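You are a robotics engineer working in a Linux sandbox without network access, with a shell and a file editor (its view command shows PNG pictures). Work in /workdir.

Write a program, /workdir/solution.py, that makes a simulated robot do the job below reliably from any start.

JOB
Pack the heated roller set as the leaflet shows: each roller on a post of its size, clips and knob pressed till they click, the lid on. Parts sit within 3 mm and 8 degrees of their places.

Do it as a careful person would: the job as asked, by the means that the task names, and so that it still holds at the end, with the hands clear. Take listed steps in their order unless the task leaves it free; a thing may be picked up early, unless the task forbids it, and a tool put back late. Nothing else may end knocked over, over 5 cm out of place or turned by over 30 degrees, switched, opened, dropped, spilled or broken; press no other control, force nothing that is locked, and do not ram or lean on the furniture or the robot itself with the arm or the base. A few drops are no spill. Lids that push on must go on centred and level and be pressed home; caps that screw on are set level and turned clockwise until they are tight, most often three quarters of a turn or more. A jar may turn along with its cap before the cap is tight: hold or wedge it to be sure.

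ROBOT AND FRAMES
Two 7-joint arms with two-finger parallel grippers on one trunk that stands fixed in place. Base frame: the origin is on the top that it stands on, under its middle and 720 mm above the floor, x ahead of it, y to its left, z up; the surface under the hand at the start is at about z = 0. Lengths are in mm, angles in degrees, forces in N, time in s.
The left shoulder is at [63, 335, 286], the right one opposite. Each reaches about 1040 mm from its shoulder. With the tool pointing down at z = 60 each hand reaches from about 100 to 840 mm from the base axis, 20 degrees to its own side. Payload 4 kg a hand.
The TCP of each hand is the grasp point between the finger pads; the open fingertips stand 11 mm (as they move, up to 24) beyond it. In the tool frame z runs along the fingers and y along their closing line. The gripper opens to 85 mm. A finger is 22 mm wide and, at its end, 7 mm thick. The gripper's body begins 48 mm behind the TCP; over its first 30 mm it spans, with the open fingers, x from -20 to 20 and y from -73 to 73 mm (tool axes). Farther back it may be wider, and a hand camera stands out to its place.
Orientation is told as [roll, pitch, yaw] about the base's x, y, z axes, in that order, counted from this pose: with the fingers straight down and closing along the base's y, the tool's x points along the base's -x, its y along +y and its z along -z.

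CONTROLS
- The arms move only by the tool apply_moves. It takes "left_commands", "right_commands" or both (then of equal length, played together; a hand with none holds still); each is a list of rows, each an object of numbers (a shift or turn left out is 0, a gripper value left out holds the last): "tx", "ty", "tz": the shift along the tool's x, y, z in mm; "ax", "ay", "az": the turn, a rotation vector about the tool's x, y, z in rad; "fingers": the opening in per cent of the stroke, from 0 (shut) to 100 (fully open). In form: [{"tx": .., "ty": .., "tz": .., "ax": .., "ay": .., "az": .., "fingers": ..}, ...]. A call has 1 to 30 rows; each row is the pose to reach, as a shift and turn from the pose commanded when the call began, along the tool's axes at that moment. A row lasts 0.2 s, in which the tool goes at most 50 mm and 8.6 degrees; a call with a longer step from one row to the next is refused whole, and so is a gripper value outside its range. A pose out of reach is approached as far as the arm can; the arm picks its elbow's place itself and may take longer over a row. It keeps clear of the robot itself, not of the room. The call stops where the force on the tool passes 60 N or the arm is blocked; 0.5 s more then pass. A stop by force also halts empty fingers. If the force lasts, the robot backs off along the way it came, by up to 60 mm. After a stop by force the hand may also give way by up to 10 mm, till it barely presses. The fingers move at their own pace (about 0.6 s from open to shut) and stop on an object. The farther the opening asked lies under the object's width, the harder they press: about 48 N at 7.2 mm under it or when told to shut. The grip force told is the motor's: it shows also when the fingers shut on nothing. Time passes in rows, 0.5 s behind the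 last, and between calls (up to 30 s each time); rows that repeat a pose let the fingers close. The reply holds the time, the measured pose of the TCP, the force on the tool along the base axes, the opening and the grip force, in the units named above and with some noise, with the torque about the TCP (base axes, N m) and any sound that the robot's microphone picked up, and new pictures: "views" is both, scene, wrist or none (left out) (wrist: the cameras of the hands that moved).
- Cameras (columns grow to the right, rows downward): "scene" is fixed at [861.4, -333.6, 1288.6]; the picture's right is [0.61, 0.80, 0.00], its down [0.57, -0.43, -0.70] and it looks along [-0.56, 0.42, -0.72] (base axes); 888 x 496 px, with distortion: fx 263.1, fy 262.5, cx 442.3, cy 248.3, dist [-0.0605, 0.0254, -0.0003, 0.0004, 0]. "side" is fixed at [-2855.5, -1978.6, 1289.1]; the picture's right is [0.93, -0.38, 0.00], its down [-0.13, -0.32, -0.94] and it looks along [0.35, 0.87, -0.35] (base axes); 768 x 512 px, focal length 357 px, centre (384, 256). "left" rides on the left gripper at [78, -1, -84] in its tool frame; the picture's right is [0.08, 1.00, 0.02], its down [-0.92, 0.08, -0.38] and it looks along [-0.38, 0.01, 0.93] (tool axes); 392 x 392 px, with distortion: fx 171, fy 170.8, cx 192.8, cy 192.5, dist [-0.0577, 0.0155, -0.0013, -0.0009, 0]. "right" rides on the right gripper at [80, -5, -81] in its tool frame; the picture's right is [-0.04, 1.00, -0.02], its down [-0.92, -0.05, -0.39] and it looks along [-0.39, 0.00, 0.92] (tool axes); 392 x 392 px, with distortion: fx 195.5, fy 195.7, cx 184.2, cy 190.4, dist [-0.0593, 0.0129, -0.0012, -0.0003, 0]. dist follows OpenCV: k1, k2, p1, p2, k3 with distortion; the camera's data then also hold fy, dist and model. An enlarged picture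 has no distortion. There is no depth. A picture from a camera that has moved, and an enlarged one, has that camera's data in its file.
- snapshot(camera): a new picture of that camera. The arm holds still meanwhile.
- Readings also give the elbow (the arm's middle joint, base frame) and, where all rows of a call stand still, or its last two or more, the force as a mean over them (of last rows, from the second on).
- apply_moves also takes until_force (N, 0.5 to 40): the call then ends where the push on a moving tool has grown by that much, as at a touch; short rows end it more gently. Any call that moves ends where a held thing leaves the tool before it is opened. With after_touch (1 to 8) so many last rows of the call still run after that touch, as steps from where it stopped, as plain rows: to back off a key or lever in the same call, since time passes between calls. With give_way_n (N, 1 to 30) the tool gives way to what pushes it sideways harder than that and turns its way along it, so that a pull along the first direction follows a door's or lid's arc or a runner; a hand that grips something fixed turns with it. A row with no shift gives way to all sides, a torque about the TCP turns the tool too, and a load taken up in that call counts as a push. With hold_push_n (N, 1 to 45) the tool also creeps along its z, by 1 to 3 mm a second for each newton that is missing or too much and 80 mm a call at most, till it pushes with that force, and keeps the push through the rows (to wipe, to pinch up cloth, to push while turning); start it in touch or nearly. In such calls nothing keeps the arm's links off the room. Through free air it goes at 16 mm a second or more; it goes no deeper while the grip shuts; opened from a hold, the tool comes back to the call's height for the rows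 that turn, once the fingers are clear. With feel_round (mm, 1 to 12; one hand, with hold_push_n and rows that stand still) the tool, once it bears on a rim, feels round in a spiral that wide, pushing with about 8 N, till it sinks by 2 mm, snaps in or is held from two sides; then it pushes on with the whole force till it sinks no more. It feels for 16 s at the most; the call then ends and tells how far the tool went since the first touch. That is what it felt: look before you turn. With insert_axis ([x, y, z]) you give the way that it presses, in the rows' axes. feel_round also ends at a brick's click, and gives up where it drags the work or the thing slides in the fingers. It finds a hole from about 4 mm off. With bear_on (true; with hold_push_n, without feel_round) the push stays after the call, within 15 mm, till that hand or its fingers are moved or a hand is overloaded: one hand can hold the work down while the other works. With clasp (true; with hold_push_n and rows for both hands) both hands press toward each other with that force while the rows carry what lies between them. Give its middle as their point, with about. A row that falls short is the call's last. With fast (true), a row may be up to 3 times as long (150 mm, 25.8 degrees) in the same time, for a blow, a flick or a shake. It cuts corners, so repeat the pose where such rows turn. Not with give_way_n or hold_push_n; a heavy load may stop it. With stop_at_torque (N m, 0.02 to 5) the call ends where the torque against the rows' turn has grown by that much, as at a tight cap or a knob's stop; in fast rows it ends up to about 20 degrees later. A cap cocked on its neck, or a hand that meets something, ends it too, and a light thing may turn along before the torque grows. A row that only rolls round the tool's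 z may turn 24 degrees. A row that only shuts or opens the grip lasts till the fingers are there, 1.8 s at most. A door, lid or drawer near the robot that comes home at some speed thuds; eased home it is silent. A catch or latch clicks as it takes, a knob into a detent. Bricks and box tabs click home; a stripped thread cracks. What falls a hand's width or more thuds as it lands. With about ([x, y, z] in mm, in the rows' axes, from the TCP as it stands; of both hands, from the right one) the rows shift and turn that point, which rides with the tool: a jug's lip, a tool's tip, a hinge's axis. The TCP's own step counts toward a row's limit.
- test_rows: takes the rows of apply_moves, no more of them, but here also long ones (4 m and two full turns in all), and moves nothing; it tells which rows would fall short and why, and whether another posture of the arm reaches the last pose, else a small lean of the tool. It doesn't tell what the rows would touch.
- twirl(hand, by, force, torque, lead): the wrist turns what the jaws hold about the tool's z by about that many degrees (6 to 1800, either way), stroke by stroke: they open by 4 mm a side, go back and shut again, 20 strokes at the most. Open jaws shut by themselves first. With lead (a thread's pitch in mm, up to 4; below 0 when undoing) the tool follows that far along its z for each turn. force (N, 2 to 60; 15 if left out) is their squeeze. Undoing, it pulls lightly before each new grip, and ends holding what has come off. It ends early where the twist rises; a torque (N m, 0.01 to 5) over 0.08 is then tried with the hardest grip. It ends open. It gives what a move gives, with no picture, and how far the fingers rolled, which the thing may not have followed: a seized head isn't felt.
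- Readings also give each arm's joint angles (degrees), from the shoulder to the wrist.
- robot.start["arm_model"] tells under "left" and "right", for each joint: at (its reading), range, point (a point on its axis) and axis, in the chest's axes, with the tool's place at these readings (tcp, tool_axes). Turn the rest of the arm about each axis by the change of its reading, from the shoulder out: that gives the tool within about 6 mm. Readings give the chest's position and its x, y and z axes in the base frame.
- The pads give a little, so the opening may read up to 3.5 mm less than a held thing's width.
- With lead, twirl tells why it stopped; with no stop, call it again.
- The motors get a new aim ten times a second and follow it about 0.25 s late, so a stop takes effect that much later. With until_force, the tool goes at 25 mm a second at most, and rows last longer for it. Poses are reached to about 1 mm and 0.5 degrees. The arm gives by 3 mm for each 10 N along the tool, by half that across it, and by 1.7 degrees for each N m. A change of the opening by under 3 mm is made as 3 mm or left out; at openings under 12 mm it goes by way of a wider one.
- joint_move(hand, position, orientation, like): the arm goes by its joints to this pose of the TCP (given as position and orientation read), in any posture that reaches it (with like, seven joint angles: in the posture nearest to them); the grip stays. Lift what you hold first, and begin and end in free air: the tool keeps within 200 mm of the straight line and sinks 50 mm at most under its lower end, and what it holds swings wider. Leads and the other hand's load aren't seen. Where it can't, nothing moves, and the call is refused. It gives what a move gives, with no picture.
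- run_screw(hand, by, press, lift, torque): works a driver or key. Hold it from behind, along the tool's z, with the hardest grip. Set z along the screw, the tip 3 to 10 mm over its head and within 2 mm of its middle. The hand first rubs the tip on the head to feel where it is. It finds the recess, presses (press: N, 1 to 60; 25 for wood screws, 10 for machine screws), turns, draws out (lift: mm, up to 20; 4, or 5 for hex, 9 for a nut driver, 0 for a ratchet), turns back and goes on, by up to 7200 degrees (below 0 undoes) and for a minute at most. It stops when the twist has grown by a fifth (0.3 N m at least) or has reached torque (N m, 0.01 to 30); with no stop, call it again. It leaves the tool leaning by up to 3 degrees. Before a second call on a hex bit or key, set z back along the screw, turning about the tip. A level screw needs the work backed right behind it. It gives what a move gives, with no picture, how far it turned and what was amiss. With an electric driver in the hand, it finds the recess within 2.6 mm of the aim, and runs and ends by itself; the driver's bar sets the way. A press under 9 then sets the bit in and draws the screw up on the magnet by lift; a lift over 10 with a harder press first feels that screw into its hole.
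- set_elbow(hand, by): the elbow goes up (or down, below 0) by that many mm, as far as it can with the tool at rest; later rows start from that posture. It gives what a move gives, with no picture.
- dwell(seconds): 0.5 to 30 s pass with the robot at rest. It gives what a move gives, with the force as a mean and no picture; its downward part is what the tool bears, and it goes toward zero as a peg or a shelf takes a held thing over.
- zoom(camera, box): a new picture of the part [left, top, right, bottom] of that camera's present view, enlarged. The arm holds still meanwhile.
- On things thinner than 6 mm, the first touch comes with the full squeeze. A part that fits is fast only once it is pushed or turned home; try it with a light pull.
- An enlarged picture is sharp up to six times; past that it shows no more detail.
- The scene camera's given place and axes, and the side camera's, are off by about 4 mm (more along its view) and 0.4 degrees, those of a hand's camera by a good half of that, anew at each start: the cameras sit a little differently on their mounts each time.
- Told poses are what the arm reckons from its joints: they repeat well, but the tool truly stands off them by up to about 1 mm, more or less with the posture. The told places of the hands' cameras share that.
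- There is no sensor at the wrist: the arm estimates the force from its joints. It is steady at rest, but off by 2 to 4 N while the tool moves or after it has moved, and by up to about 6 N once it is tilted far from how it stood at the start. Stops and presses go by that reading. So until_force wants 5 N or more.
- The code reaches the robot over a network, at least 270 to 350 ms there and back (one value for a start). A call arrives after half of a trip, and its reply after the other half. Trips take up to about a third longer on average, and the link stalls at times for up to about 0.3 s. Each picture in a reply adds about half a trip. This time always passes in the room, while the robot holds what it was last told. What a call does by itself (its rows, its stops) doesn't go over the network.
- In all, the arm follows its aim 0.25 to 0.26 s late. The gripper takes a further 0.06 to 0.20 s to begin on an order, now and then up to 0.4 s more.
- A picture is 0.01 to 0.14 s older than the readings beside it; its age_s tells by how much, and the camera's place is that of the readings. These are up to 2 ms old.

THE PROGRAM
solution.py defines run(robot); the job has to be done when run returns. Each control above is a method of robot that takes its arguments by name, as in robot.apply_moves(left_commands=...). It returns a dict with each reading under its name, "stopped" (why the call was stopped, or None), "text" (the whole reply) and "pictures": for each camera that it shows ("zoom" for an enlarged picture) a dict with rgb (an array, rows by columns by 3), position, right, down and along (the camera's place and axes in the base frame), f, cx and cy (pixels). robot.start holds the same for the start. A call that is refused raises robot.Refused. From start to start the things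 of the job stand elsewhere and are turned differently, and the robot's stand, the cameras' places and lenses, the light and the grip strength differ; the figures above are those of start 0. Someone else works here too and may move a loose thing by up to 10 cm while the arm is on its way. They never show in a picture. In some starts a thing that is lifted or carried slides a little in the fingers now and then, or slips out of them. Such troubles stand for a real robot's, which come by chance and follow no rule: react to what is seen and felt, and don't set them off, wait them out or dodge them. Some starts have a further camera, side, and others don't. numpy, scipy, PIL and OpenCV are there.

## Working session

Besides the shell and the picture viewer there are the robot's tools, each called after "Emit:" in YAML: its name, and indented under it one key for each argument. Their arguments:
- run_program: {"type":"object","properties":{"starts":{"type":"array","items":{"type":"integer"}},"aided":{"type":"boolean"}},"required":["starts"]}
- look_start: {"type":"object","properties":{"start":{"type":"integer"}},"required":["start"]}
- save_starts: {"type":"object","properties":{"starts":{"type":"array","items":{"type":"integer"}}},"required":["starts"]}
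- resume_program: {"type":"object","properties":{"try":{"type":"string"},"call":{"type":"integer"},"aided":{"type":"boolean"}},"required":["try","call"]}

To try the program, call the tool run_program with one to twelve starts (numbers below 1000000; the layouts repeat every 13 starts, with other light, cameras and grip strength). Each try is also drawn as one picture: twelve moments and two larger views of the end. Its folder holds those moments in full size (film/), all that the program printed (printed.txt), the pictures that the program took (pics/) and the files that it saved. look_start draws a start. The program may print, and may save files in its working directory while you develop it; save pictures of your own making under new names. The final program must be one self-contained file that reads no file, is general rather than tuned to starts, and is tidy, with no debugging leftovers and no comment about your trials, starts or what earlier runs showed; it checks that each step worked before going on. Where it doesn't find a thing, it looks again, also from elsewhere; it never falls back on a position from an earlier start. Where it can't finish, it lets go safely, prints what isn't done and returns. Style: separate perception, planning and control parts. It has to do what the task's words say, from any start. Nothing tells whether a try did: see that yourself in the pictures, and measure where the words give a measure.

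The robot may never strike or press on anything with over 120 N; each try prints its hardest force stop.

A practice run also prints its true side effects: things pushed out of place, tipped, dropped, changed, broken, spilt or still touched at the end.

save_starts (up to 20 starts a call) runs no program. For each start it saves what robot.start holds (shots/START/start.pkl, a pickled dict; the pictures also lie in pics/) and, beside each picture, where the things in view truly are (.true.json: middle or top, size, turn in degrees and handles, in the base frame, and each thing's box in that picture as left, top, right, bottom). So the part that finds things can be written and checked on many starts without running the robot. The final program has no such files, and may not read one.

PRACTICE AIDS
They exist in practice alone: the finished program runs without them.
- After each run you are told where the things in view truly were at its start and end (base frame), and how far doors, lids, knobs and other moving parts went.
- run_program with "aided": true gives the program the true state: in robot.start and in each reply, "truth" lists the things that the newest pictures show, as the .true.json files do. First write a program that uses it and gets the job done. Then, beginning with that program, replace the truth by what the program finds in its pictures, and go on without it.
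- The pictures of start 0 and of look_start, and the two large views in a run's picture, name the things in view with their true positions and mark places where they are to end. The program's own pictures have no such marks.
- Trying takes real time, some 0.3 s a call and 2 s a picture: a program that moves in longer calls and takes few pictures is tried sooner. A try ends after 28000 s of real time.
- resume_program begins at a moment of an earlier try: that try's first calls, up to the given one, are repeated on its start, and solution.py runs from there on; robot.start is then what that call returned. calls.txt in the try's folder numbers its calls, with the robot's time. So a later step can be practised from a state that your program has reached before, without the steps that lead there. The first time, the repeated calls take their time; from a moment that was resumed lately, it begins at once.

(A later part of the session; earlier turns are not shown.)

```bash
cd /workdir/dev && wc -l src/*.py && cat src/6_job.py
```

```text
  253 src/1_models.py
  367 src/2_see.py
  328 src/3_parts.py
  296 src/4_plan.py
  166 src/5_arm.py
  403 src/6_job.py
 1813 total


CARRY_HEIGHT = 72.0         # over the plate: what hangs above this passes over everything
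ENTRY_HEIGHT = {JUMBO: POST_HEIGHT, LARGE: POST_HEIGHT, SMALL: POST_HEIGHT,     # where a part meets its seat
                CLIP: BLOCK_HEIGHT - 6.5, KNOB: PIN_PROFILE[-1][1] - 1.5, LID: RIM_HEIGHT + 0.5}
LOOKOUTS = ((60, 190), (30, -330), (60, -60), (60, 380), (30, -500), (170, -300))      # in the base's frame
SQUEEZE = 10.0              # how far under a part's width the fingers are sent
PRESSES = (25, 35, 45)      # the pushes that are tried in turn till a part clicks
SPARE_TRIES = 8             # how many setbacks and detours one seat may cost


class Packer:
    """Does the job: looks, plans and moves one part at a time, and checks each step."""

    def __init__(self, robot):
        self.arms = [Arm(robot, "left"), Arm(robot, "right")]
        self.arm = self.arms[1]
        self.troubles = (Setback, robot.Refused)
        self.table = None
        self.held = None        # the part in the fingers, in the tool frame
        self.knob_start = self.hanging_clip = None      # these tell where the clips' ridge is

    @property
    def clicks(self):
        return sum(arm.clicks for arm in self.arms)

    def blocks(self, *without):
        """All that the hand has to keep clear of."""
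        table = self.table
        parts = [part for part in table.loose + table.packed(table.base) if part not in without]
        ridge = [ridge_block(table.layout, self.knob_start, self.hanging_clip)] if self.knob_start else []
        return [b for part in parts for b in part_blocks(part)] + base_blocks(table.base) + room_blocks(table.layout) + ridge

    # ---- getting about ----

    def use(self, arm):
        """Lets this arm work; the other one goes out of its way."""
        if arm is not self.arm:
            self.travel(self.arm.rest)
            self.arm = arm

    def clear_height(self, *stances):
        """The height at which the hand, in these stances, and what it holds pass over everything."""
        return self.table.base.t[2] + CARRY_HEIGHT + max(28, *(overhang(stance, self.held) for stance in stances))

    def travel(self, goal, gap=None):
        """Rises clear of the table, crosses over and comes down."""
        here = self.arm.stance
        clear = self.clear_height(here, goal) if self.table else here.t[2]
        self.arm.move(*[stance.at_height(clear) for stance in (here, goal) if stance.t[2] < clear - 1], goal, gap=gap)

    def rise(self, at_least=0.0):
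        here = self.arm.stance
        self.arm.move(here.at_height(max(here.t[2] + at_least, self.clear_height(here))), pace=15.0)

    # ---- looking ----

    def get_ready(self):
        """Finds the base, and calibrates each hand's camera on it."""
        for arm in reversed(self.arms):
            arm.unfold(arm.rest)
        for arm in reversed(self.arms):
            self.use(arm)
            base = self.search_base()
        self.table = Table(base)

    def search_base(self):
        for x, y in ((430, 120 + 80 * self.arm.side), (520, 100), (430, 250 * self.arm.side), (430, -100)):
            self.arm.move(self.arm.eye_at(np.array([x, y, 370.0])), gap=STROKE)
            view = self.arm.snapshot()
            base = find_base(view, BODY_HEIGHT)
            base = base and self.calibrate_camera(view, base)
            if base:
                return base
        raise Setback(f"the {self.arm.name} camera does not find the base")

    def calibrate_camera(self, first_view, base):
        """Looks at the base from three more sides. Gives its pose if the pictures agree."""
        arm, views = self.arm, [first_view]
        for head, height in ((-90 * arm.side, 270), (0, 210), (80 * arm.side, 270)):
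            arm.move(arm.eye_at(base((-20, 0, height)) + 50 * turn(Z, head) @ X, head))
            fingers = arm.pose(lattice((-PAD_HALF_WIDTH, PAD_HALF_WIDTH), (-50, 50), (-13, 11)))
            views.append(arm.zoom(np.vstack([base(lattice((-110, 70), (-112, 112))), fingers]), 6))
        fix, fitted, quality = calibrate(views, base, 0.02)
        note('free scale', fitted.s, fitted.t)
        if abs(fitted.s - 1) < 0.012:       # so small a difference cannot be told from the camera's own error
            fix, fitted, quality = calibrate(views, base, 0.0)
        if quality < 0.5:
            return None
        arm.mount.fix = fix
        note('cal', arm.name, fitted.t, fitted.yaw, quality, mount=arm)
        return fitted

    def look_from(self, place):
        """A picture from high up, taken by the nearer hand."""
        self.use(self.arms[int(place[1] < 60)])
        self.travel(self.arm.eye_at(place), STROKE)
        self.arm.keep_posture()
        return self.arm.snapshot()

    def look_for_base(self):
        """Finds the base again, which may have been moved."""
        table = self.table
        for x, y in ((40, 0), (40, -130), (40, 130), (120, 0)):
            view = self.look_from(table.layout((x, y, 310)))
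            if table.track_base(view, 3.0) or table.regain_base(view):
                return
        raise Setback("the base is not to be seen")

    def search(self, kind):
        """The loose parts of this kind; looks first where they were last seen, then from elsewhere."""
        table = self.table
        places = [table.layout((x, y, 290)) for x, y in LOOKOUTS]
        known = table.candidates(kind)
        if known:
            places[:2] = sorted(places[:2], key=lambda place: np.linalg.norm(place - known[0].pose.t))
        elif not kind.bore:
            places[:2] = places[1::-1]
        for place in places:
            table.survey(self.look_from(place))
            note('survey', ' '.join(p.kind.name[:2] + ('' if p.upright else '_') for p in table.loose))
            self.knob_start = self.knob_start or next((k.pose for k in table.candidates(KNOB) if k.pose.t[1] < 0), None)
            if table.candidates(kind):
                return table.candidates(kind)
        table.phantoms.clear()
        raise Setback(f"no loose {kind.name} is to be seen")

    def look_closer(self, part):
        """Looks straight down on the part. Gives it as seen from there, and the picture."""
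        self.travel(self.arm.eye_at(np.r_[part.pose.t[:2] + (10, 0), self.table.base.t[2] + 190]), STROKE)
        view = self.arm.zoom(part.extent, 30)
        seen = self.table.confirm(view, part)
        if seen is None:
            raise Setback(f"the {part.kind.name} is not where it seemed to be")
        return seen, view

    def look_at_held(self):
        """Measures how the part sits in the fingers now. Gives it in the base frame."""
        kind = self.held.kind
        if not self.arm.gripping:
            raise Setback(f"the {kind.name} has left the fingers")
        part = Part(kind, self.arm.pose @ self.held.pose)
        view = self.arm.zoom(part.extent, 14)
        seen, quality = find_held(view, part)
        note('held', (seen.pose.t - part.pose.t) @ view.tool.R, Rotation.from_matrix(seen.pose.R @ part.pose.R.T).as_rotvec(degrees=True) @ view.tool.R, quality, truth=seen)
        if quality < 0.4:
            raise Setback(f"the {kind.name} is not to be seen in the fingers")
        self.held = Part(kind, view.tool.inverse @ seen.pose)
        return seen

    def sees_seated(self, kind, index):
        seat = self.table.seat(kind, index)
        return is_seated(self.arm.zoom(Part(kind, seat).extent, 20), kind, seat)

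    # ---- taking and carrying ----

    def grasp_for(self, part, goal, *ignored):
        return plan_grasp(self.arm.shoulder, part, goal, self.blocks(part, *ignored))

    def take(self, part, first_view, goal):
        """Grasps the part, which that picture showed, so that it can be set down at the goal."""
        arm, kind, grasp = self.arm, part.kind, self.grasp_for(part, goal)
        if grasp is None:
            raise Setback(f"there is no room to grasp the {kind.name}")
        stance = grasp.stance
        hover = stance.at_height(part.top + overhang(stance) + 13)
        self.travel(hover, widest_opening(hover, grasp.width, self.blocks(part)))
        turns = bool(kind.jaws) or not part.upright
        seen, quality = fit_part([first_view, arm.zoom(part.extent, 12)], part, (3, 3, 4, 0, 0, 4 * turns), 3.0)
        note('take', part.kind.name, seen.pose.t, seen.pose.t - part.pose.t, seen.pose.yaw, seen.pose.tilt, quality, 'grasp', stance.head, stance.lean, grasp.merit, truth=seen)
        if quality < 0.3:
            raise Setback(f"the {kind.name} has moved")
        if kind is CLIP and part.upright and seen.footprint[0, 2] > table_level(self.table.base) + 2.5:
            self.hanging_clip = seen.pose
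        stance = replace(stance.shifted(seen.pose.t - part.pose.t), head=stance.head + wrap(seen.pose.yaw - part.pose.yaw))
        arm.move(stance.at_height(hover.t[2] - 7), gap=grasp.width + OPEN_BY, pace=3.0)
        if arm.feel_down([(stance, 4.0)]) > 2.5:
            raise Setback(f"the fingers met something beside the {kind.name}")
        arm.grip(grasp.width - SQUEEZE)
        note('gripped', arm.gap - grasp.width, arm.reading('grasp_force'), arm.reading('contact_force'))
        if not (arm.gripping and -5 < arm.gap - grasp.width < 3):
            arm.grip(grasp.width + OPEN_BY)
            raise Setback(f"the fingers did not get hold of the {kind.name}")
        self.table.loose.remove(part)
        pose = arm.pose.inverse @ seen.pose
        self.held = Part(kind, replace(pose, t=pose.t * (1, 0, 1)))

    def aim(self, goal, head=None):
        """The stance that sets the held part at the goal; with head, the one nearest to that heading."""
        stances = placing_stances(self.held, goal)
        if head is None:
            stance = best_stance(self.arm.shoulder, stances, self.arm.gap + RELEASE_BY, blocks_near(self.blocks(), goal.t))[1]
        else:
            stance = min(stances, key=lambda stance: abs(stance.head - head), default=None)
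        if stance is None:
            raise Setback(f"the {self.held.kind.name} cannot be set down as it is held")
        return stance

    def carry_over(self, stance):
        """Lifts the held part and carries it to high over this stance."""
        here = self.arm.stance
        high = self.clear_height(here, stance)
        lifted = here.at_height(high)
        self.arm.move(here.at_height(min(here.t[2] + 8, high)), lifted, lifted, stance.at_height(high), pace=25.0)

    def let_go(self):
        self.arm.ease_off()
        self.arm.grip(self.arm.gap + 1 + RELEASE_BY)
        self.held = None
        self.rise(35)

    # ---- setting parts aside and standing them up ----

    def spot_for(self, part, righted, shun=None):
        """A free spot on the mat to which the part can be brought, or None."""
        layout = self.table.layout
        places = free_places(self.arm.shoulder, layout, part, self.blocks(part), shun)
        spots = [resting_at(place, part, layout, righted) for place in places]
        return next((spot for spot in spots if self.grasp_for(part, spot)), None)

    def lower_onto_mat(self, stance):
        self.arm.move(stance.at_height(self.clear_height(stance)))
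        self.arm.feel_down([(stance.shifted(5 * Z), 5.0), (stance.shifted(-2 * Z), 1.5)])
        self.let_go()

    def set_aside(self, part, shun=None):
        """Moves a part to a free spot of the mat, and rights it on the way if it has fallen and there is room."""
        part, view = self.look_closer(part)
        spot = self.spot_for(part, True, shun) or self.spot_for(part, False, shun)
        if spot is None:
            raise Setback(f"there is no room to move the {part.kind.name}")
        note('aside', part.kind.name, part.pose.t, part.pose.tilt, spot.t, spot.tilt)
        self.take(part, view, spot)
        self.carry_over(self.aim(spot))
        self.look_at_held()
        self.lower_onto_mat(self.aim(spot, self.arm.stance.head))

    def put_down(self):
        """Sets what the fingers hold down on the mat: upright if that can be done, else as it hangs."""
        here, layout = self.arm.stance, self.table.layout
        part = Part(self.held.kind, here.pose @ self.held.pose)
        place = (free_places(self.arm.shoulder, layout, part, self.blocks()) + [layout((60, -200, -BODY_HEIGHT))])[0]
        try:
            stance = self.aim(resting_at(place, part, layout, True))
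        except Setback:
            stance = replace(here, t=place + overhang(here, self.held) * Z)
        self.carry_over(stance)
        self.lower_onto_mat(stance)

    def clear_the_way(self, parts, seat):
        """Stands up one of these parts if it has fallen, or sets aside a loose part that keeps the hand from them."""
        for part in parts:
            if not part.upright and (self.spot_for(part, True) or self.spot_for(part, False)):
                return self.set_aside(part)
        for part in parts:
            goal = seat if part.upright else Spot(part.pose.t, part.pose.R, part.pose.s)
            for other in sorted(self.table.loose, key=lambda other: apart(other.pose, part.pose))[1:6]:
                if self.grasp_for(part, goal, other) and self.spot_for(other, False, part.pose):
                    return self.set_aside(other, part.pose)
        self.look_closer(parts[0])
        raise Setback(f"no {parts[0].kind.name} can be grasped")

    # ---- packing ----

    def line_up(self, index):
        """From high over its seat, brings the held part to just over it. Gives the stance that seats it."""
        arm, table, kind = self.arm, self.table, self.held.kind
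        part = self.look_at_held()
        span = 70 + 50 * (kind is LID)
        around = table.seat(kind, index)(kind.foot * Z) + lattice((-span, span), (-span, span), (20,))
        if not table.track_base(arm.zoom(around, 0), 1.5, part.pieces):
            raise Setback("the base is not where it was")
        stance = self.aim(table.seat(kind, index), arm.stance.head)
        above = stance.shifted((ENTRY_HEIGHT[kind] + 6) * Z)
        if arm.feel_down([(stance.at_height(self.clear_height(stance) - 5), 5.0), (above, 5.0)], 10.0) > 3:
            raise Setback(f"something is in the way over the {kind.name}'s place")
        self.look_at_held()
        note('place', stance.head, stance.lean, table.seat(kind, index).t)
        return self.aim(table.seat(kind, index), stance.head)

    def press_till_click(self):
        before = self.clicks
        for force in PRESSES:
            self.arm.press(force, 6)
            note('pressed', force, self.clicks, self.arm.pose.t, self.arm.reading('contact_force'))
            if self.clicks > before:
                return True
        return False

    def insert(self, index):
        """Lowers the held part into its seat, and presses it home if it snaps. Tells whether it went in."""
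        arm, kind, clicks = self.arm, self.held.kind, self.clicks
        stance, entry = self.line_up(index), ENTRY_HEIGHT[kind]
        heights = ((entry + 3, 1.5), (max(entry - 5, 3), 2.0), (3, 5.0), (-1, 1.5))
        legs = [(stance.shifted(z * Z), pace) for z, pace in heights]
        short = arm.feel_down(legs, 10.0)
        if kind.snaps and short < 7.5 and self.clicks == clicks:
            self.press_till_click()
        elif kind is LID and short < TOLERANCE:
            arm.press(12, 4)
        arm.ease_off()
        if self.clicks > clicks or (kind.bore and short < 2):
            return True
        return fits_seat(self.look_at_held(), self.table.seat(kind, index))

    def push_home(self, kind, index):
        """Presses on a part in its seat with the fingertips."""
        arm, part = self.arm, Part(kind, self.table.seat(kind, index))
        gap = 2 * kind.bore
        stances = [bringing(fingertip(gap) * Z, part.pose(kind.top * Z), head) for head in jaw_heads(part)[0]]
        stance = best_stance(arm.shoulder, stances, gap, [])[1]
        if stance is None:
            raise Setback(f"the {kind.name} is out of reach")
        self.travel(stance.at_height(part.top + overhang(stance) + 55), gap)
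        if arm.feel_down([(stance.shifted(8 * Z), 5.0), (stance.shifted(-1 * Z), 1.5)]) < 7.5 and kind.snaps:
            self.press_till_click()
        arm.ease_off()
        self.rise(35)
        arm.grip(STROKE)

    def pack_one(self, kind, index):
        """Fills this seat, or does a step that has to come before that."""
        seat, parts = self.table.seat(kind, index), self.search(kind)
        grasps = {part: self.grasp_for(part, seat) for part in parts if part.upright}
        if not any(grasps.values()):
            return self.clear_the_way(parts, seat)
        part, view = self.look_closer(max((part for part in grasps if grasps[part]), key=lambda p: grasps[p].merit))
        if not (part.upright and self.grasp_for(part, seat)):
            return self.clear_the_way([part], seat)
        self.take(part, view, seat)
        for _ in range(3):
            self.carry_over(self.aim(self.table.seat(kind, index)))
            if self.insert(index):
                break
        else:
            raise Setback(f"the {kind.name} does not go into its place")
        self.let_go()
        if not self.sees_seated(kind, index):
            self.push_home(kind, index)
            if not self.sees_seated(kind, index):
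                raise Setback(f"the {kind.name} does not sit in its place")
        self.table.filled.append((kind, index))

    def check_clicks(self):
        """Presses on the clips and the knob once more if fewer of them were heard to click than are packed."""
        snapping = [(kind, index) for kind, index in self.table.filled if kind.snaps]
        for kind, index in reversed(snapping):
            if self.clicks < len(snapping):
                self.push_home(kind, index)

    def free_the_hand(self):
        """After a setback: gets the hand empty and clear of the table."""
        self.arm.ease_off()
        if not self.arm.gripping:
            self.held = None
        self.rise()
        if self.held:
            self.rise(60)
            self.arm.keep_posture()
            self.put_down()

    def fill(self, kind, index):
        """Keeps at one seat till it is filled. Tells whether it is."""
        troubled = False
        for _ in range(1 + SPARE_TRIES):
            note('=====', kind.name, index, self.arm.reply['clock'])
            try:
                if troubled:
                    self.free_the_hand()
                    self.look_for_base()
                troubled = False
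                self.pack_one(kind, index)
                if kind is KNOB:
                    self.check_clicks()
            except self.troubles as trouble:
                print(f"Setback with the {kind.name}: {trouble}")
                troubled = True
            if (kind, index) in self.table.filled:
                return True
        return False

    def withdraw(self):
        """Sets down what is still held and takes the hand away from the work."""
        for _ in range(3):
            with suppress(*self.troubles):
                self.free_the_hand()
                self.rise(30)
                return self.travel(self.arm.rest, STROKE)


def run(robot):
    packer = Packer(robot)
    try:
        packer.get_ready()
    except packer.troubles as trouble:
        print(f"Nothing is packed: {trouble}")
        return
    for kind, index in packer.table.free_seats():
        if not packer.fill(kind, index):
            break
    packer.withdraw()
    left = [kind.name for kind, _ in packer.table.free_seats()]
    print("Not packed: " + ", ".join(left) if left else "The set is packed.")
```

```bash
cd /workdir/dev && cat src/4_plan.py && cat ed.py
```

```text
# ======================================================================================
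# Planning
# ======================================================================================

UPPER_ARM, FOREARM, WRIST_TO_TCP = 420.8, 314.4, 309.5
OPEN_BY, RELEASE_BY = 8.0, 5.0      # how much wider than the part the fingers stand to take it and to let go
AMPLE, LEAST_ROOM = 6.0, 0.5        # clearances: more is of no use, less is not tried
LEANS = (0, 8, -8, 16, -16, 24, -24, 32, -32)
TURNING_LEANS = (-45, 40, -53, -37, -25, 25)      # with these a part can be given up to a quarter turn


@dataclass(frozen=True, eq=False)
class Stance:
    """A tool pose with a level closing line: where the camera side heads, and how far the wrist leans that way."""
    t: np.ndarray
    head: float = 0.0
    lean: float = 0.0

    @property
    def pose(self):
        return Pose(self.t, turn(Z, self.head) @ turn(Y, self.lean) @ turn(X, 180))

    def shifted(self, by):
        return replace(self, t=self.t + by)

    def at_height(self, z):
        return self.shifted((z - self.t[2]) * Z)

    def toward(self, other, share, shoulder):
        """That share of the way to the other stance, on an arc round the shoulder."""
        ends = [(np.hypot(*(s.t - shoulder)[:2]), heading(s.t - shoulder), s.t[2], s.head, s.lean) for s in (self, other)]
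        radius, bearing, z, head, lean = np.array([1 - share, share]) @ ends
        return Stance(shoulder + radius * turn(Z, bearing) @ X, head, lean).at_height(z)


def bringing(point, place, head, lean=0.0):
    """The stance that brings a point of the tool frame to this place."""
    stance = Stance(np.zeros(3), head, lean)
    return stance.shifted(place - stance.pose(point))


# ---- reach ----

def posture(shoulder, stance):
    """The joint angles that reach this stance with the elbow up; the elbow's is 0 if it is too far."""
    R, side = stance.pose.R, np.sign(shoulder[1])
    to_wrist = stance.t - WRIST_TO_TCP * R[:, 2] - shoulder
    bend = np.arccos(np.clip((to_wrist @ to_wrist - UPPER_ARM ** 2 - FOREARM ** 2) / (2 * UPPER_ARM * FOREARM), -1, 1))
    lift = angle_between(to_wrist, Z) - heading((UPPER_ARM + FOREARM * np.cos(bend), FOREARM * np.sin(bend)))
    forearm = turn(Z, heading(to_wrist)) @ turn(Y, lift + np.degrees(bend))
    wrist = forearm.T @ R @ turn(Z, 180)
    return np.array([-side * heading(to_wrist), lift, 0, np.degrees(bend), side * heading(wrist[:, 2]),
                     angle_between(wrist[:, 2], Z), side * heading((-wrist[2, 0], wrist[2, 1]))])


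def in_reach(shoulder, stance):
    """Whether the arm takes this stance with room left in every joint."""
    if abs(stance.head - heading(stance.t - shoulder)) > 155:
        return False
    joints = abs(posture(shoulder, stance))
    return 25 < joints[3] < 142 and joints[4] < 100 and 12 < joints[5] < 112 and joints[6] < 160


# ---- room ----

@dataclass(frozen=True, eq=False)
class Block:
    """Something to keep clear of: an upright prism with rounded corners. Its frame is at the middle of its top."""
    pose: Pose
    half: tuple
    radius: float = 0.0

    def distance(self, points):
        local = self.pose.inverse(points)
        q = abs(local[..., :2]) - self.half + self.radius
        aside = np.linalg.norm(np.maximum(q, 0), axis=-1) + np.minimum(q.max(-1), 0) - self.radius
        above = local[..., 2]
        return np.hypot(np.maximum(aside, 0), np.maximum(above, 0)) + np.minimum(np.maximum(aside, above), 0)


def box_block(frame, xs, ys, top, radius=0.0):
    middle = frame((np.mean(xs), np.mean(ys), top))
    return Block(Pose(middle, turn(Z, frame.yaw)), (frame.s * np.ptp(xs) / 2, frame.s * np.ptp(ys) / 2), radius)


def part_blocks(part):
    (a, b), corners = part.kind.half, part.corners
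    if part.pose.tilt < 3 and not part.kind.jaws:
        return [box_block(part.pose, (-a, a), (-b, b), part.kind.top, a)]
    middle, size, yaw = cv2.minAreaRect(corners[:, :2].astype(np.float32))
    block = Block(Pose(np.r_[middle, corners[:, 2].max()], turn(Z, yaw)), (size[0] / 2, size[1] / 2))
    return [block, box_block(part.pose, (-a, a), (-b, b), LID_ROOF)] if part.kind is LID else [block]


def ridge_block(layout, knob, hanging_clip=None):
    """The low ridge that the clips come on. It runs along the mat, nearly in line with the knob, and ends short of it."""
    x, y, _ = layout.inverse(knob.t)
    xs = layout.inverse(hanging_clip.t)[0] + np.array([-3, 3]) if hanging_clip else (x - 11, x + 11)
    return box_block(layout, xs, (y + 21, y + 215), RIDGE_HEIGHT - BODY_HEIGHT)


def base_blocks(base):
    posts = [Block(Pose(base(seat.t * (1, 1, 0) + POST_HEIGHT * Z)), (kind.bore,) * 2, kind.bore)
             for kind in POST_ROWS for seat in SEATS[kind]]
    a, b = np.add(PLATE_HALF, RIM_WIDTH)
    return posts + [box_block(base, BODY_X, BODY_Y, 0), box_block(base, (-a, a), (-b, b), RIM_HEIGHT),
                    box_block(base, (RAIL_X - 7, RAIL_X + 7), RAIL_Y, BLOCK_HEIGHT)]


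def room_blocks(layout):
    """The table, the robot's stand, and the leaflet as a flight of steps."""
    leaflet = [box_block(layout, (LEAFLET_X + LEAFLET_SLOPE * z, 400), LEAFLET_Y, z + 20 - BODY_HEIGHT)
               for z in range(0, LEAFLET_HEIGHT, 20)]
    return leaflet + [box_block(layout, (-2000, 2000), (-2000, 2000), -BODY_HEIGHT),
                      box_block(Pose(), (-200, STAND_REACH - 15), (-390, 390), 400)]


@lru_cache(maxsize=None)
def hand_points(gap):
    """Points on the hand at this opening, dense on the fingers."""
    points = []
    for box in hand_boxes(gap):
        spacing = 5.5 if max(box[2]) > -30 else 14.0
        grid = lattice(*(np.linspace(*span, int(np.ptp(span) / spacing) + 2) for span in box))
        points.append(grid[((grid == grid.min(0)) | (grid == grid.max(0)))[:, :2].any(1) | (grid[:, 2] == max(box[2]))])
    return np.vstack(points)


def room_round(points, blocks, ample=AMPLE):
    """The points' least distance from the blocks, up to ample."""
    room = ample
    for block in blocks:
        low = points[points[:, 2] < block.pose.t[2] + ample]
        if len(low):
            room = min(room, block.distance(low).min())
    return room


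def blocks_near(blocks, place, reach=190):
    return [block for block in blocks if block.distance(place * (1, 1, 0)) < reach]


def best_stance(shoulder, stances, gap, blocks):
    """Of these stances the one in reach with most room and least contortion, and its merit."""
    best = (-np.inf, None)
    for stance in stances:
        if in_reach(shoulder, stance) and in_reach(shoulder, stance.shifted(90 * Z)):
            points = stance.pose(hand_points(round(gap)))
            floor = points[:, 2].min()
            under = room_round(points, [b for b in blocks if b.pose.t[2] < floor], 2.0)
            beside = room_round(points, [b for b in blocks if b.pose.t[2] >= floor])
            merit = beside + under - 0.06 * abs(stance.lean) - 0.012 * abs(stance.head)
            if min(under, beside) >= LEAST_ROOM and merit > best[0]:
                best = (merit, stance)
    return best


# ---- grasps ----

@dataclass(frozen=True, eq=False)
class Grasp:
    stance: Stance
    width: float
    merit: float


def both_ways(head):
    return [wrap(head, 180) + turned for turned in (0, -180, 180)]


def jaw_heads(part):
    """For each way in which the fingers can shut on the part, the hand's headings for it."""
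    R, kind = part.pose.R, part.kind
    if kind.jaws:
        axes = kind.jaws if part.upright else (*kind.jaws, Z)
        steepest = max(0.4, min(abs(R[2] @ axis) for axis in axes))
        return [both_ways(heading(R @ axis) + 90) for axis in axes if abs(R[2] @ axis) <= steepest]
    if abs(R[2, 2]) > 0.99:
        return [steps(200, 10)]
    return [both_ways(heading(R[:, 2]) + across) for across in ((0, 90) if abs(R[2, 2]) < 0.2 else (0,))]


def pinches(part):
    """Where the fingertips may end up between the jaws, the best first."""
    if part.upright:
        return [part.pose((part.kind.top - depth) * Z) for depth in part.kind.depths]
    thickness = part.kind.half[0] if part.kind.bore else np.ptp(part.corners[:, 2]) / 2
    return [part.pose(along * Z) - under * Z for along in ((0, 14, -14) if part.kind.bore else (0,))
            for under in (thickness - 2.5, thickness - 5, 0.25 * thickness)]


def grasp_width(part, head, pinch):
    corners = part.corners
    return np.ptp(corners[corners[:, 2] > pinch[2]] @ turn(Z, head) @ Y)


def grasp_stance(part, head, lean, pinch):
    """The stance that shuts the fingers on the part from its top down to the pinch."""
    tip, depth = fingertip(grasp_width(part, head, pinch)), part.top - pinch[2]
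    across = turn(Z, head) @ Y
    pinch = pinch + across * (across @ (part.pose.t - pinch))
    if part.upright:
        return bringing((tip - depth / 2) * Z, pinch + depth / 2 * Z, head, lean)
    return bringing(np.array([PAD_HALF_WIDTH * np.clip(lean / 35, -1, 1), 0, tip]), pinch, head, lean)


def squared_up(held):
    """The part, given in the tool frame, as the pads centre and align it."""
    R = held.pose.R
    axis = R[:, np.argmax(abs(R[1]))] if held.kind.jaws else R[:, 2]
    aligned = axis * ((0, 1, 0) if held.kind.jaws or abs(axis[1]) > 0.7 else (1, 0, 1))
    return Part(held.kind, Pose(held.pose.t * (1, 0, 1), swing(axis, aligned) @ R, held.pose.s))


class Spot(Pose):
    """A place on the mat where it does not matter which way a part faces."""


def placing_stances(held, goal):
    """The stances that set a part, given in the tool frame, down at the goal."""
    up = held.pose.R @ goal.R[2]
    if held.kind.bore and up[2] > 0:        # a roller's ends are alike
        up = -up
    lean = heading((-up[2], -up[0]))
    if abs(up[1]) > 0.7 or abs(lean) > 65:
        return []
    hanging = Stance(np.zeros(3), 0, lean).pose @ held.pose
    if 45 < goal.tilt < 135:                # laid across the arm's reach, it is easiest to stand up
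        heads = both_ways(90 - heading(hanging.R[:, 2]))
    elif held.kind.jaws and not isinstance(goal, Spot):
        heads = both_ways(goal.yaw - hanging.yaw)
    else:
        heads = steps(200, 10)
    return [bringing(held.pose.t, goal.t, head, lean) for head in heads]


def plan_grasp(shoulder, part, goal, blocks):
    """The best grasp of the part with which it can also be set down at the goal, if there is one."""
    here, there, best = blocks_near(blocks, part.pose.t), blocks_near(blocks, goal.t), None
    leans = TURNING_LEANS if 45 < abs(part.pose.tilt - goal.tilt) else LEANS
    for lean, (rank, pinch), (way, heads) in product(leans, enumerate(pinches(part)), enumerate(jaw_heads(part))):
        handicap = (2.0 if part.upright else 1.0) * rank + 2.0 * way
        if best and best.merit > 2 * (AMPLE + 2 - 0.06 * abs(lean)) - handicap - 1.5:
            continue
        width = grasp_width(part, heads[0], pinch)
        merit, stance = best_stance(shoulder, [grasp_stance(part, h, lean, pinch) for h in heads], width + OPEN_BY, here)
        if stance:
            held = squared_up(Part(part.kind, stance.pose.inverse @ part.pose))
            merit += best_stance(shoulder, placing_stances(held, goal), width + RELEASE_BY, there)[0] - handicap
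            if merit > (best.merit if best else -np.inf):
                best = Grasp(stance, width, merit)
    return best


def overhang(stance, held=None):
    """How far the hand and what it holds reach under the TCP."""
    points = np.vstack([hand_points(15)] + ([held.corners, held.footprint] if held else []))
    return -(points @ stance.pose.R[2]).min()


def widest_opening(stance, width, blocks):
    """How wide the fingers can stand in this stance, so that the camera sees a part of that width between them."""
    gaps = [min(STROKE, width + more) for more in (35, 20)]
    return next((gap for gap in gaps if room_round(stance.pose(hand_points(round(gap))), blocks) > 3), width + OPEN_BY)


def free_places(shoulder, layout, part, blocks, shun=None):
    """Places on the arm's side of the mat with room for the part, and well off the shunned pose; the best first."""
    level, (a, b) = table_level(layout), part.kind.half
    footprint = lattice(np.linspace(-a, a, int(a / 5) + 2), np.linspace(-b, b, int(b / 5) + 2), (2,)) @ layout.R.T
    blocks = [block for block in blocks if block.pose.t[2] > level + 2]

    def merit(place):
        room = room_round(place + footprint, blocks, 20 if part.kind is LID else 60)
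        off = min(np.hypot(*(place + footprint - shun.t)[:, :2].T).min(), 90) if shun else 0
        return 3 * room + off - 0.2 * np.linalg.norm(place - part.pose.t) - 1000 * (room < 8)
    places, chosen = layout(lattice(np.arange(*MAT_X, 20), np.arange(*MAT_Y, 20), (-BODY_HEIGHT,))), []
    for place in sorted(places[abs(places[:, 1] - shoulder[1]) < 500], key=merit, reverse=True):
        if len(chosen) < 5 and merit(place) > -500 and all(np.linalg.norm(place - other) > 55 for other in chosen):
            chosen.append(place)
    return chosen


def resting_at(place, part, layout, righted):
    """How the part is to rest at this place of the mat: much as it does now, or a quarter turn nearer to upright."""
    kind, scale, up = part.kind, part.pose.s, part.pose.R[2]
    if kind is LID:
        return Pose(place - scale * kind.foot * Z, layout.R, scale)
    if part.upright or righted:
        R = kind.rests[int(part.pose.tilt > 135)]
    else:
        sides = [X, -X, Y, -Y] if kind.jaws else [unit(up * (1, 1, 0))]
        R = swing(max([Z, -Z] + sides, key=up.dot), Z)
    return Spot(place + scale * kind.rest_height(R) * Z, R, scale)
import glob
def ed(n,*pairs):
    p=glob.glob('/workdir/dev/src/%d_*.py'%n)[0];s=open(p).read()
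    for a,b in zip(pairs[::2],pairs[1::2]):
        if isinstance(a,tuple):
            i=s.index(a[0]);j=s.index(a[1],i+1) if a[1] else len(s);s=s[:i]+b+s[j:]
        else:
            assert s.count(a)==1,(s.count(a),a);s=s.replace(a,b)
    open(p,'w').write(s)
```

```bash
cd /workdir/dev && cat src/5_arm.py && cat wrap.py build.sh
```

```text
# ======================================================================================
# Control
# ======================================================================================

TOUCH = 8.0         # the push that counts as a touch


class Setback(Exception):
    """A step did not work out; the job looks at the table again and goes on from what it sees."""


class Arm:
    """One arm with its gripper and its camera."""

    def __init__(self, robot, name):
        self.robot, self.name, self.reply = robot, name, robot.start
        self.side = 1 if name == "left" else -1
        chest = np.array(robot.start["chest position"])
        self.shoulder = chest + robot.start["arm_model"][name]["point"][1]
        self.rest = Stance(np.array([330.0, self.side * 480, 300]))
        self.lens = robot.start["pictures"].get(name) or robot.snapshot(camera=name)["pictures"][name]
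        self.mount = Mount(self.pose.inverse @ camera_pose(self.lens))
        self.aim = self.pose        # the pose last commanded, which rows count from
        self.free_push = 0.0        # what the push read when the hand last hung free
        self.clicks = 0             # how often it heard a part click home, less how often one came off

    # ---- readings ----

    def reading(self, what):
        return np.array(self.reply[f"{self.name}_{what}"], float)

    @property
    def pose(self):
        turned = Rotation.from_euler("xyz", self.reading("orientation"), degrees=True).as_matrix()
        return Pose(self.reading("position"), turned @ TOOL_DOWN)

    @property
    def stance(self):
        pose = self.pose
        bearing = heading(pose.t - self.shoulder)
        head = bearing + wrap(pose.yaw + 180 - bearing)
        fingers = turn(Z, -head) @ pose.R[:, 2]
        return Stance(pose.t, head, heading((-fingers[2], -fingers[0])))

    @property
    def gap(self):
        return float(self.reading("finger_gap"))

    @property
    def push(self):
        return self.reading("contact_force")[2] - self.free_push

    @property
    def gripping(self):
        return self.reading("grasp_force") > 6 and self.gap > 3

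    # ---- pictures ----

    def eye_at(self, place, head=0.0):
        """The stance that puts the camera at this place, leaning as little as the arm allows."""
        stances = [bringing(self.mount.told.t, place + out * X, head, lean)
                   for out in (0, 30, 60, 90, 120) for lean in (0, 8, 16)]
        return next((stance for stance in stances if in_reach(self.shoulder, stance)), stances[0])

    def snapshot(self):
        return View(self.robot.snapshot(camera=self.name)["pictures"][self.name], self.mount, self.gap)

    def zoom(self, points, margin):
        """An enlarged picture that holds these points with a margin (mm) round them."""
        camera = self.pose @ self.mount.told
        right, down, along = camera.R.T
        view = View({**self.lens, "position": camera.t, "right": right, "down": down, "along": along},
                    self.mount, self.gap)
        pixels, full = view.project(points), view.size.min()
        side = np.clip(np.ptp(pixels, axis=0).max() + 2 * margin / view.mm_per_pixel(points.mean(0)), full / 6, full)
        corner = np.clip((pixels.min(0) + pixels.max(0) - side) / 2, 0, view.size - side)
        reply = self.robot.zoom(camera=self.name, box=[float(v) for v in np.r_[corner, corner + side]])
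        return View(reply["pictures"]["zoom"], self.mount, self.gap)

    # ---- moves ----

    def send(self, poses, gap=None, **options):
        """Plays rows, each a pose relative to the aim. Gives why the call was stopped, if it was."""
        rows = [dict(zip(("tx", "ty", "tz", "ax", "ay", "az"), np.r_[step.t, np.radians(step.rotation)].tolist()))
                for step in poses]
        if gap is not None:
            rows = [{**row, "fingers": float(np.clip(100 * gap / STROKE, 0, 100))} for row in rows]
        self.reply = self.robot.apply_moves(**{f"{self.name}_commands": rows}, **options)
        heard = str(self.reply.get("heard"))
        self.clicks += heard.count("snap") + heard.count("click") - heard.count("pop")
        self.aim = self.aim @ poses[-1]
        off = self.aim.inverse @ self.pose
        if not self.reply["stopped"] and np.linalg.norm(off.t) < 2 and np.linalg.norm(off.rotation) < 1.5:
            self.aim = self.aim.nudged(0.25 * np.r_[off.t, off.rotation], self.aim.R)
        elif self.reply["stopped"] or self.push < TOUCH:
            self.aim = self.pose
        return self.reply["stopped"]

    def follow(self, path, gap=None, **options):
        """Runs through these stances, one a row. Gives why it was stopped, if it was."""
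        for first in range(0, len(path), 30):
            stopped = self.send([self.aim.inverse @ stance.pose for stance in path[first:first + 30]], gap, **options)
            if stopped:
                return stopped
            if "out of reach" in self.reply["text"]:
                raise Setback(f"the {self.name} hand fell short of its aim")
        return None

    def path(self, legs):
        """The rows to each (goal, pace) in turn, at most pace mm long."""
        at, path = self.stance, []
        for goal, pace in legs:
            turning = np.hypot(goal.head - at.head, goal.lean - at.lean)
            rows = int(max(np.linalg.norm(goal.t - at.t) / pace, turning / 7.5)) + 1
            path += [at.toward(goal, (i + 1) / rows, self.shoulder) for i in range(rows)]
            at = goal
        return path

    def move(self, *waypoints, gap=None, pace=32.0):
        """Goes through free air by way of the waypoints."""
        for goals in (waypoints, waypoints[-1:]):
            stopped = self.follow(self.path([(goal, pace) for goal in goals]), gap)
            if stopped or np.linalg.norm(self.reading("contact_force")) > 15:
                raise Setback(stopped or f"the {self.name} hand met something")
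            if np.linalg.norm(self.pose.t - waypoints[-1].t) < 3:
                self.free_push = self.reading("contact_force")[2]
                return
        raise Setback(f"the {self.name} hand did not arrive")

    def feel_down(self, legs, force=TOUCH):
        """Goes along the (goal, pace) legs till the push grows by force. Gives how far above the end it stopped."""
        self.follow(self.path(legs), until_force=force)
        note('felt', self.pose.t - legs[-1][0].t, self.reading('contact_force'))
        return self.pose.t[2] - legs[-1][0].t[2]

    def press(self, force, rows, **options):
        """Pushes straight down with that force for so many rows. The push stays."""
        self.send([Pose()] * rows, hold_push_n=force, insert_axis=(-self.pose.R[2]).tolist(), **options)

    def ease_off(self):
        """Draws back till the hand no longer pushes down."""
        for _ in range(6):
            if self.push < 4:
                break
            self.send([Pose(share * 0.4 * self.push * self.pose.R[2]) for share in (0.5, 1)])
            note('ease', self.push, self.pose.t)
            self.aim = self.pose

    def grip(self, gap):
        self.send([Pose()], gap)

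    def unfold(self, stance):
        """Goes to the stance by the joints, into the posture with the elbow up."""
        angles = Rotation.from_matrix(stance.pose.R @ TOOL_DOWN).as_euler("xyz", degrees=True)
        self.reply = self.robot.joint_move(hand=self.name, position=stance.t.tolist(), orientation=angles.tolist(),
                                           like=posture(self.shoulder, stance).tolist())
        self.aim = self.pose if self.reply["stopped"] else stance.pose

    def keep_posture(self):
        """Rows let the posture drift toward the joints' ends; this takes it back. The hand has to be high up."""
        if abs(self.reading("joint angles") - posture(self.shoulder, self.stance)).max() > 20:
            note('drift', self.reading("joint angles"))
            with suppress(self.robot.Refused):
                self.unfold(self.stance)


# ---- development wrapper ----
import pickle as _pk, traceback as _tb, time as _time
np.set_printoptions(precision=2, suppress=True, linewidth=200)
_LOG = []
_NOTES = []
_print = print
def _n(*a): _NOTES.append(' '.join(map(str, a)))
def print(*a): _n('PRINT', *a); _print('#%d' % (len(_LOG) - 1), *[str(x)[:110] if 'Traceback' not in str(x) else x for x in a])
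def note(*a, mount=None, truth=None):
    a = list(a)
    if mount: _LOG[0][1][mount.name] = (mount.mount.fix.t, mount.mount.fix.R)
    if truth is not None and _LOG[-1][2].get('truth'):
        T = [t for t in _LOG[-1][2]['truth'] if 'centre' in t]
        d = [truth.pose.t - t['centre'] - 34.5 * Z * ('lid' in t['name']) for t in T]
        j = int(np.argmin(np.linalg.norm(d, axis=1)))
        if np.linalg.norm(d[j]) < 25: a += ['| vs truth', d[j], T[j].get('yaw'), T[j].get('tilt')]
    _n('#%d' % (len(_LOG) - 1), *[round(float(x), 3) if isinstance(x, (float, np.floating)) else x for x in a])
class _Proxy:
    def __init__(s, r): s.r = r; s.start = r.start; s.Refused = r.Refused; _LOG.append(('start', {}, _pack(r.start)))
    def __getattr__(s, n):
        def f(**kw):
            try: a = getattr(s.r, n)(**kw)
            except s.r.Refused as e:
                _LOG.append((n, kw, {'refused': str(e)})); print('REFUSED', n, e); raise
            _LOG.append((n, kw, _pack(a)))
            ex = [l for l in a['text'].split('\n') if not l.startswith(('left_', 'right_', 'chest', 'clock', 'left joints', 'right joints', 'taken')) and 'times; it has' not in l]
            if ex: _n('   #%d %.0fs' % (len(_LOG) - 1, a.get('clock', 0)), ' | '.join(ex)[:420])
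            return a
        return f
def _pack(a):
    a = dict(a)
    a['pictures'] = {k: {**p, 'rgb': cv2.imencode('.png', p['rgb'])[1]} for k, p in a.get('pictures', {}).items() if k not in ('scene', 'side')}
    return a
_run = run
def run(robot):
    try: _run(_Proxy(robot))
    except Exception: print(_tb.format_exc())
    open('notes.txt', 'w').write('\n'.join(_NOTES) + '\n')
    _pk.dump(_LOG, open('log.pkl', 'wb'))
#!/bin/bash
cd /workdir
if [ "$1" = final ]; then cat dev/src/*.py | grep -v '^ *note(' > solution.py; else cat dev/src/*.py $1 dev/wrap.py > solution.py; fi
python -m pyflakes solution.py 2>/dev/null; python -c "import solution"; wc -l solution.py
```

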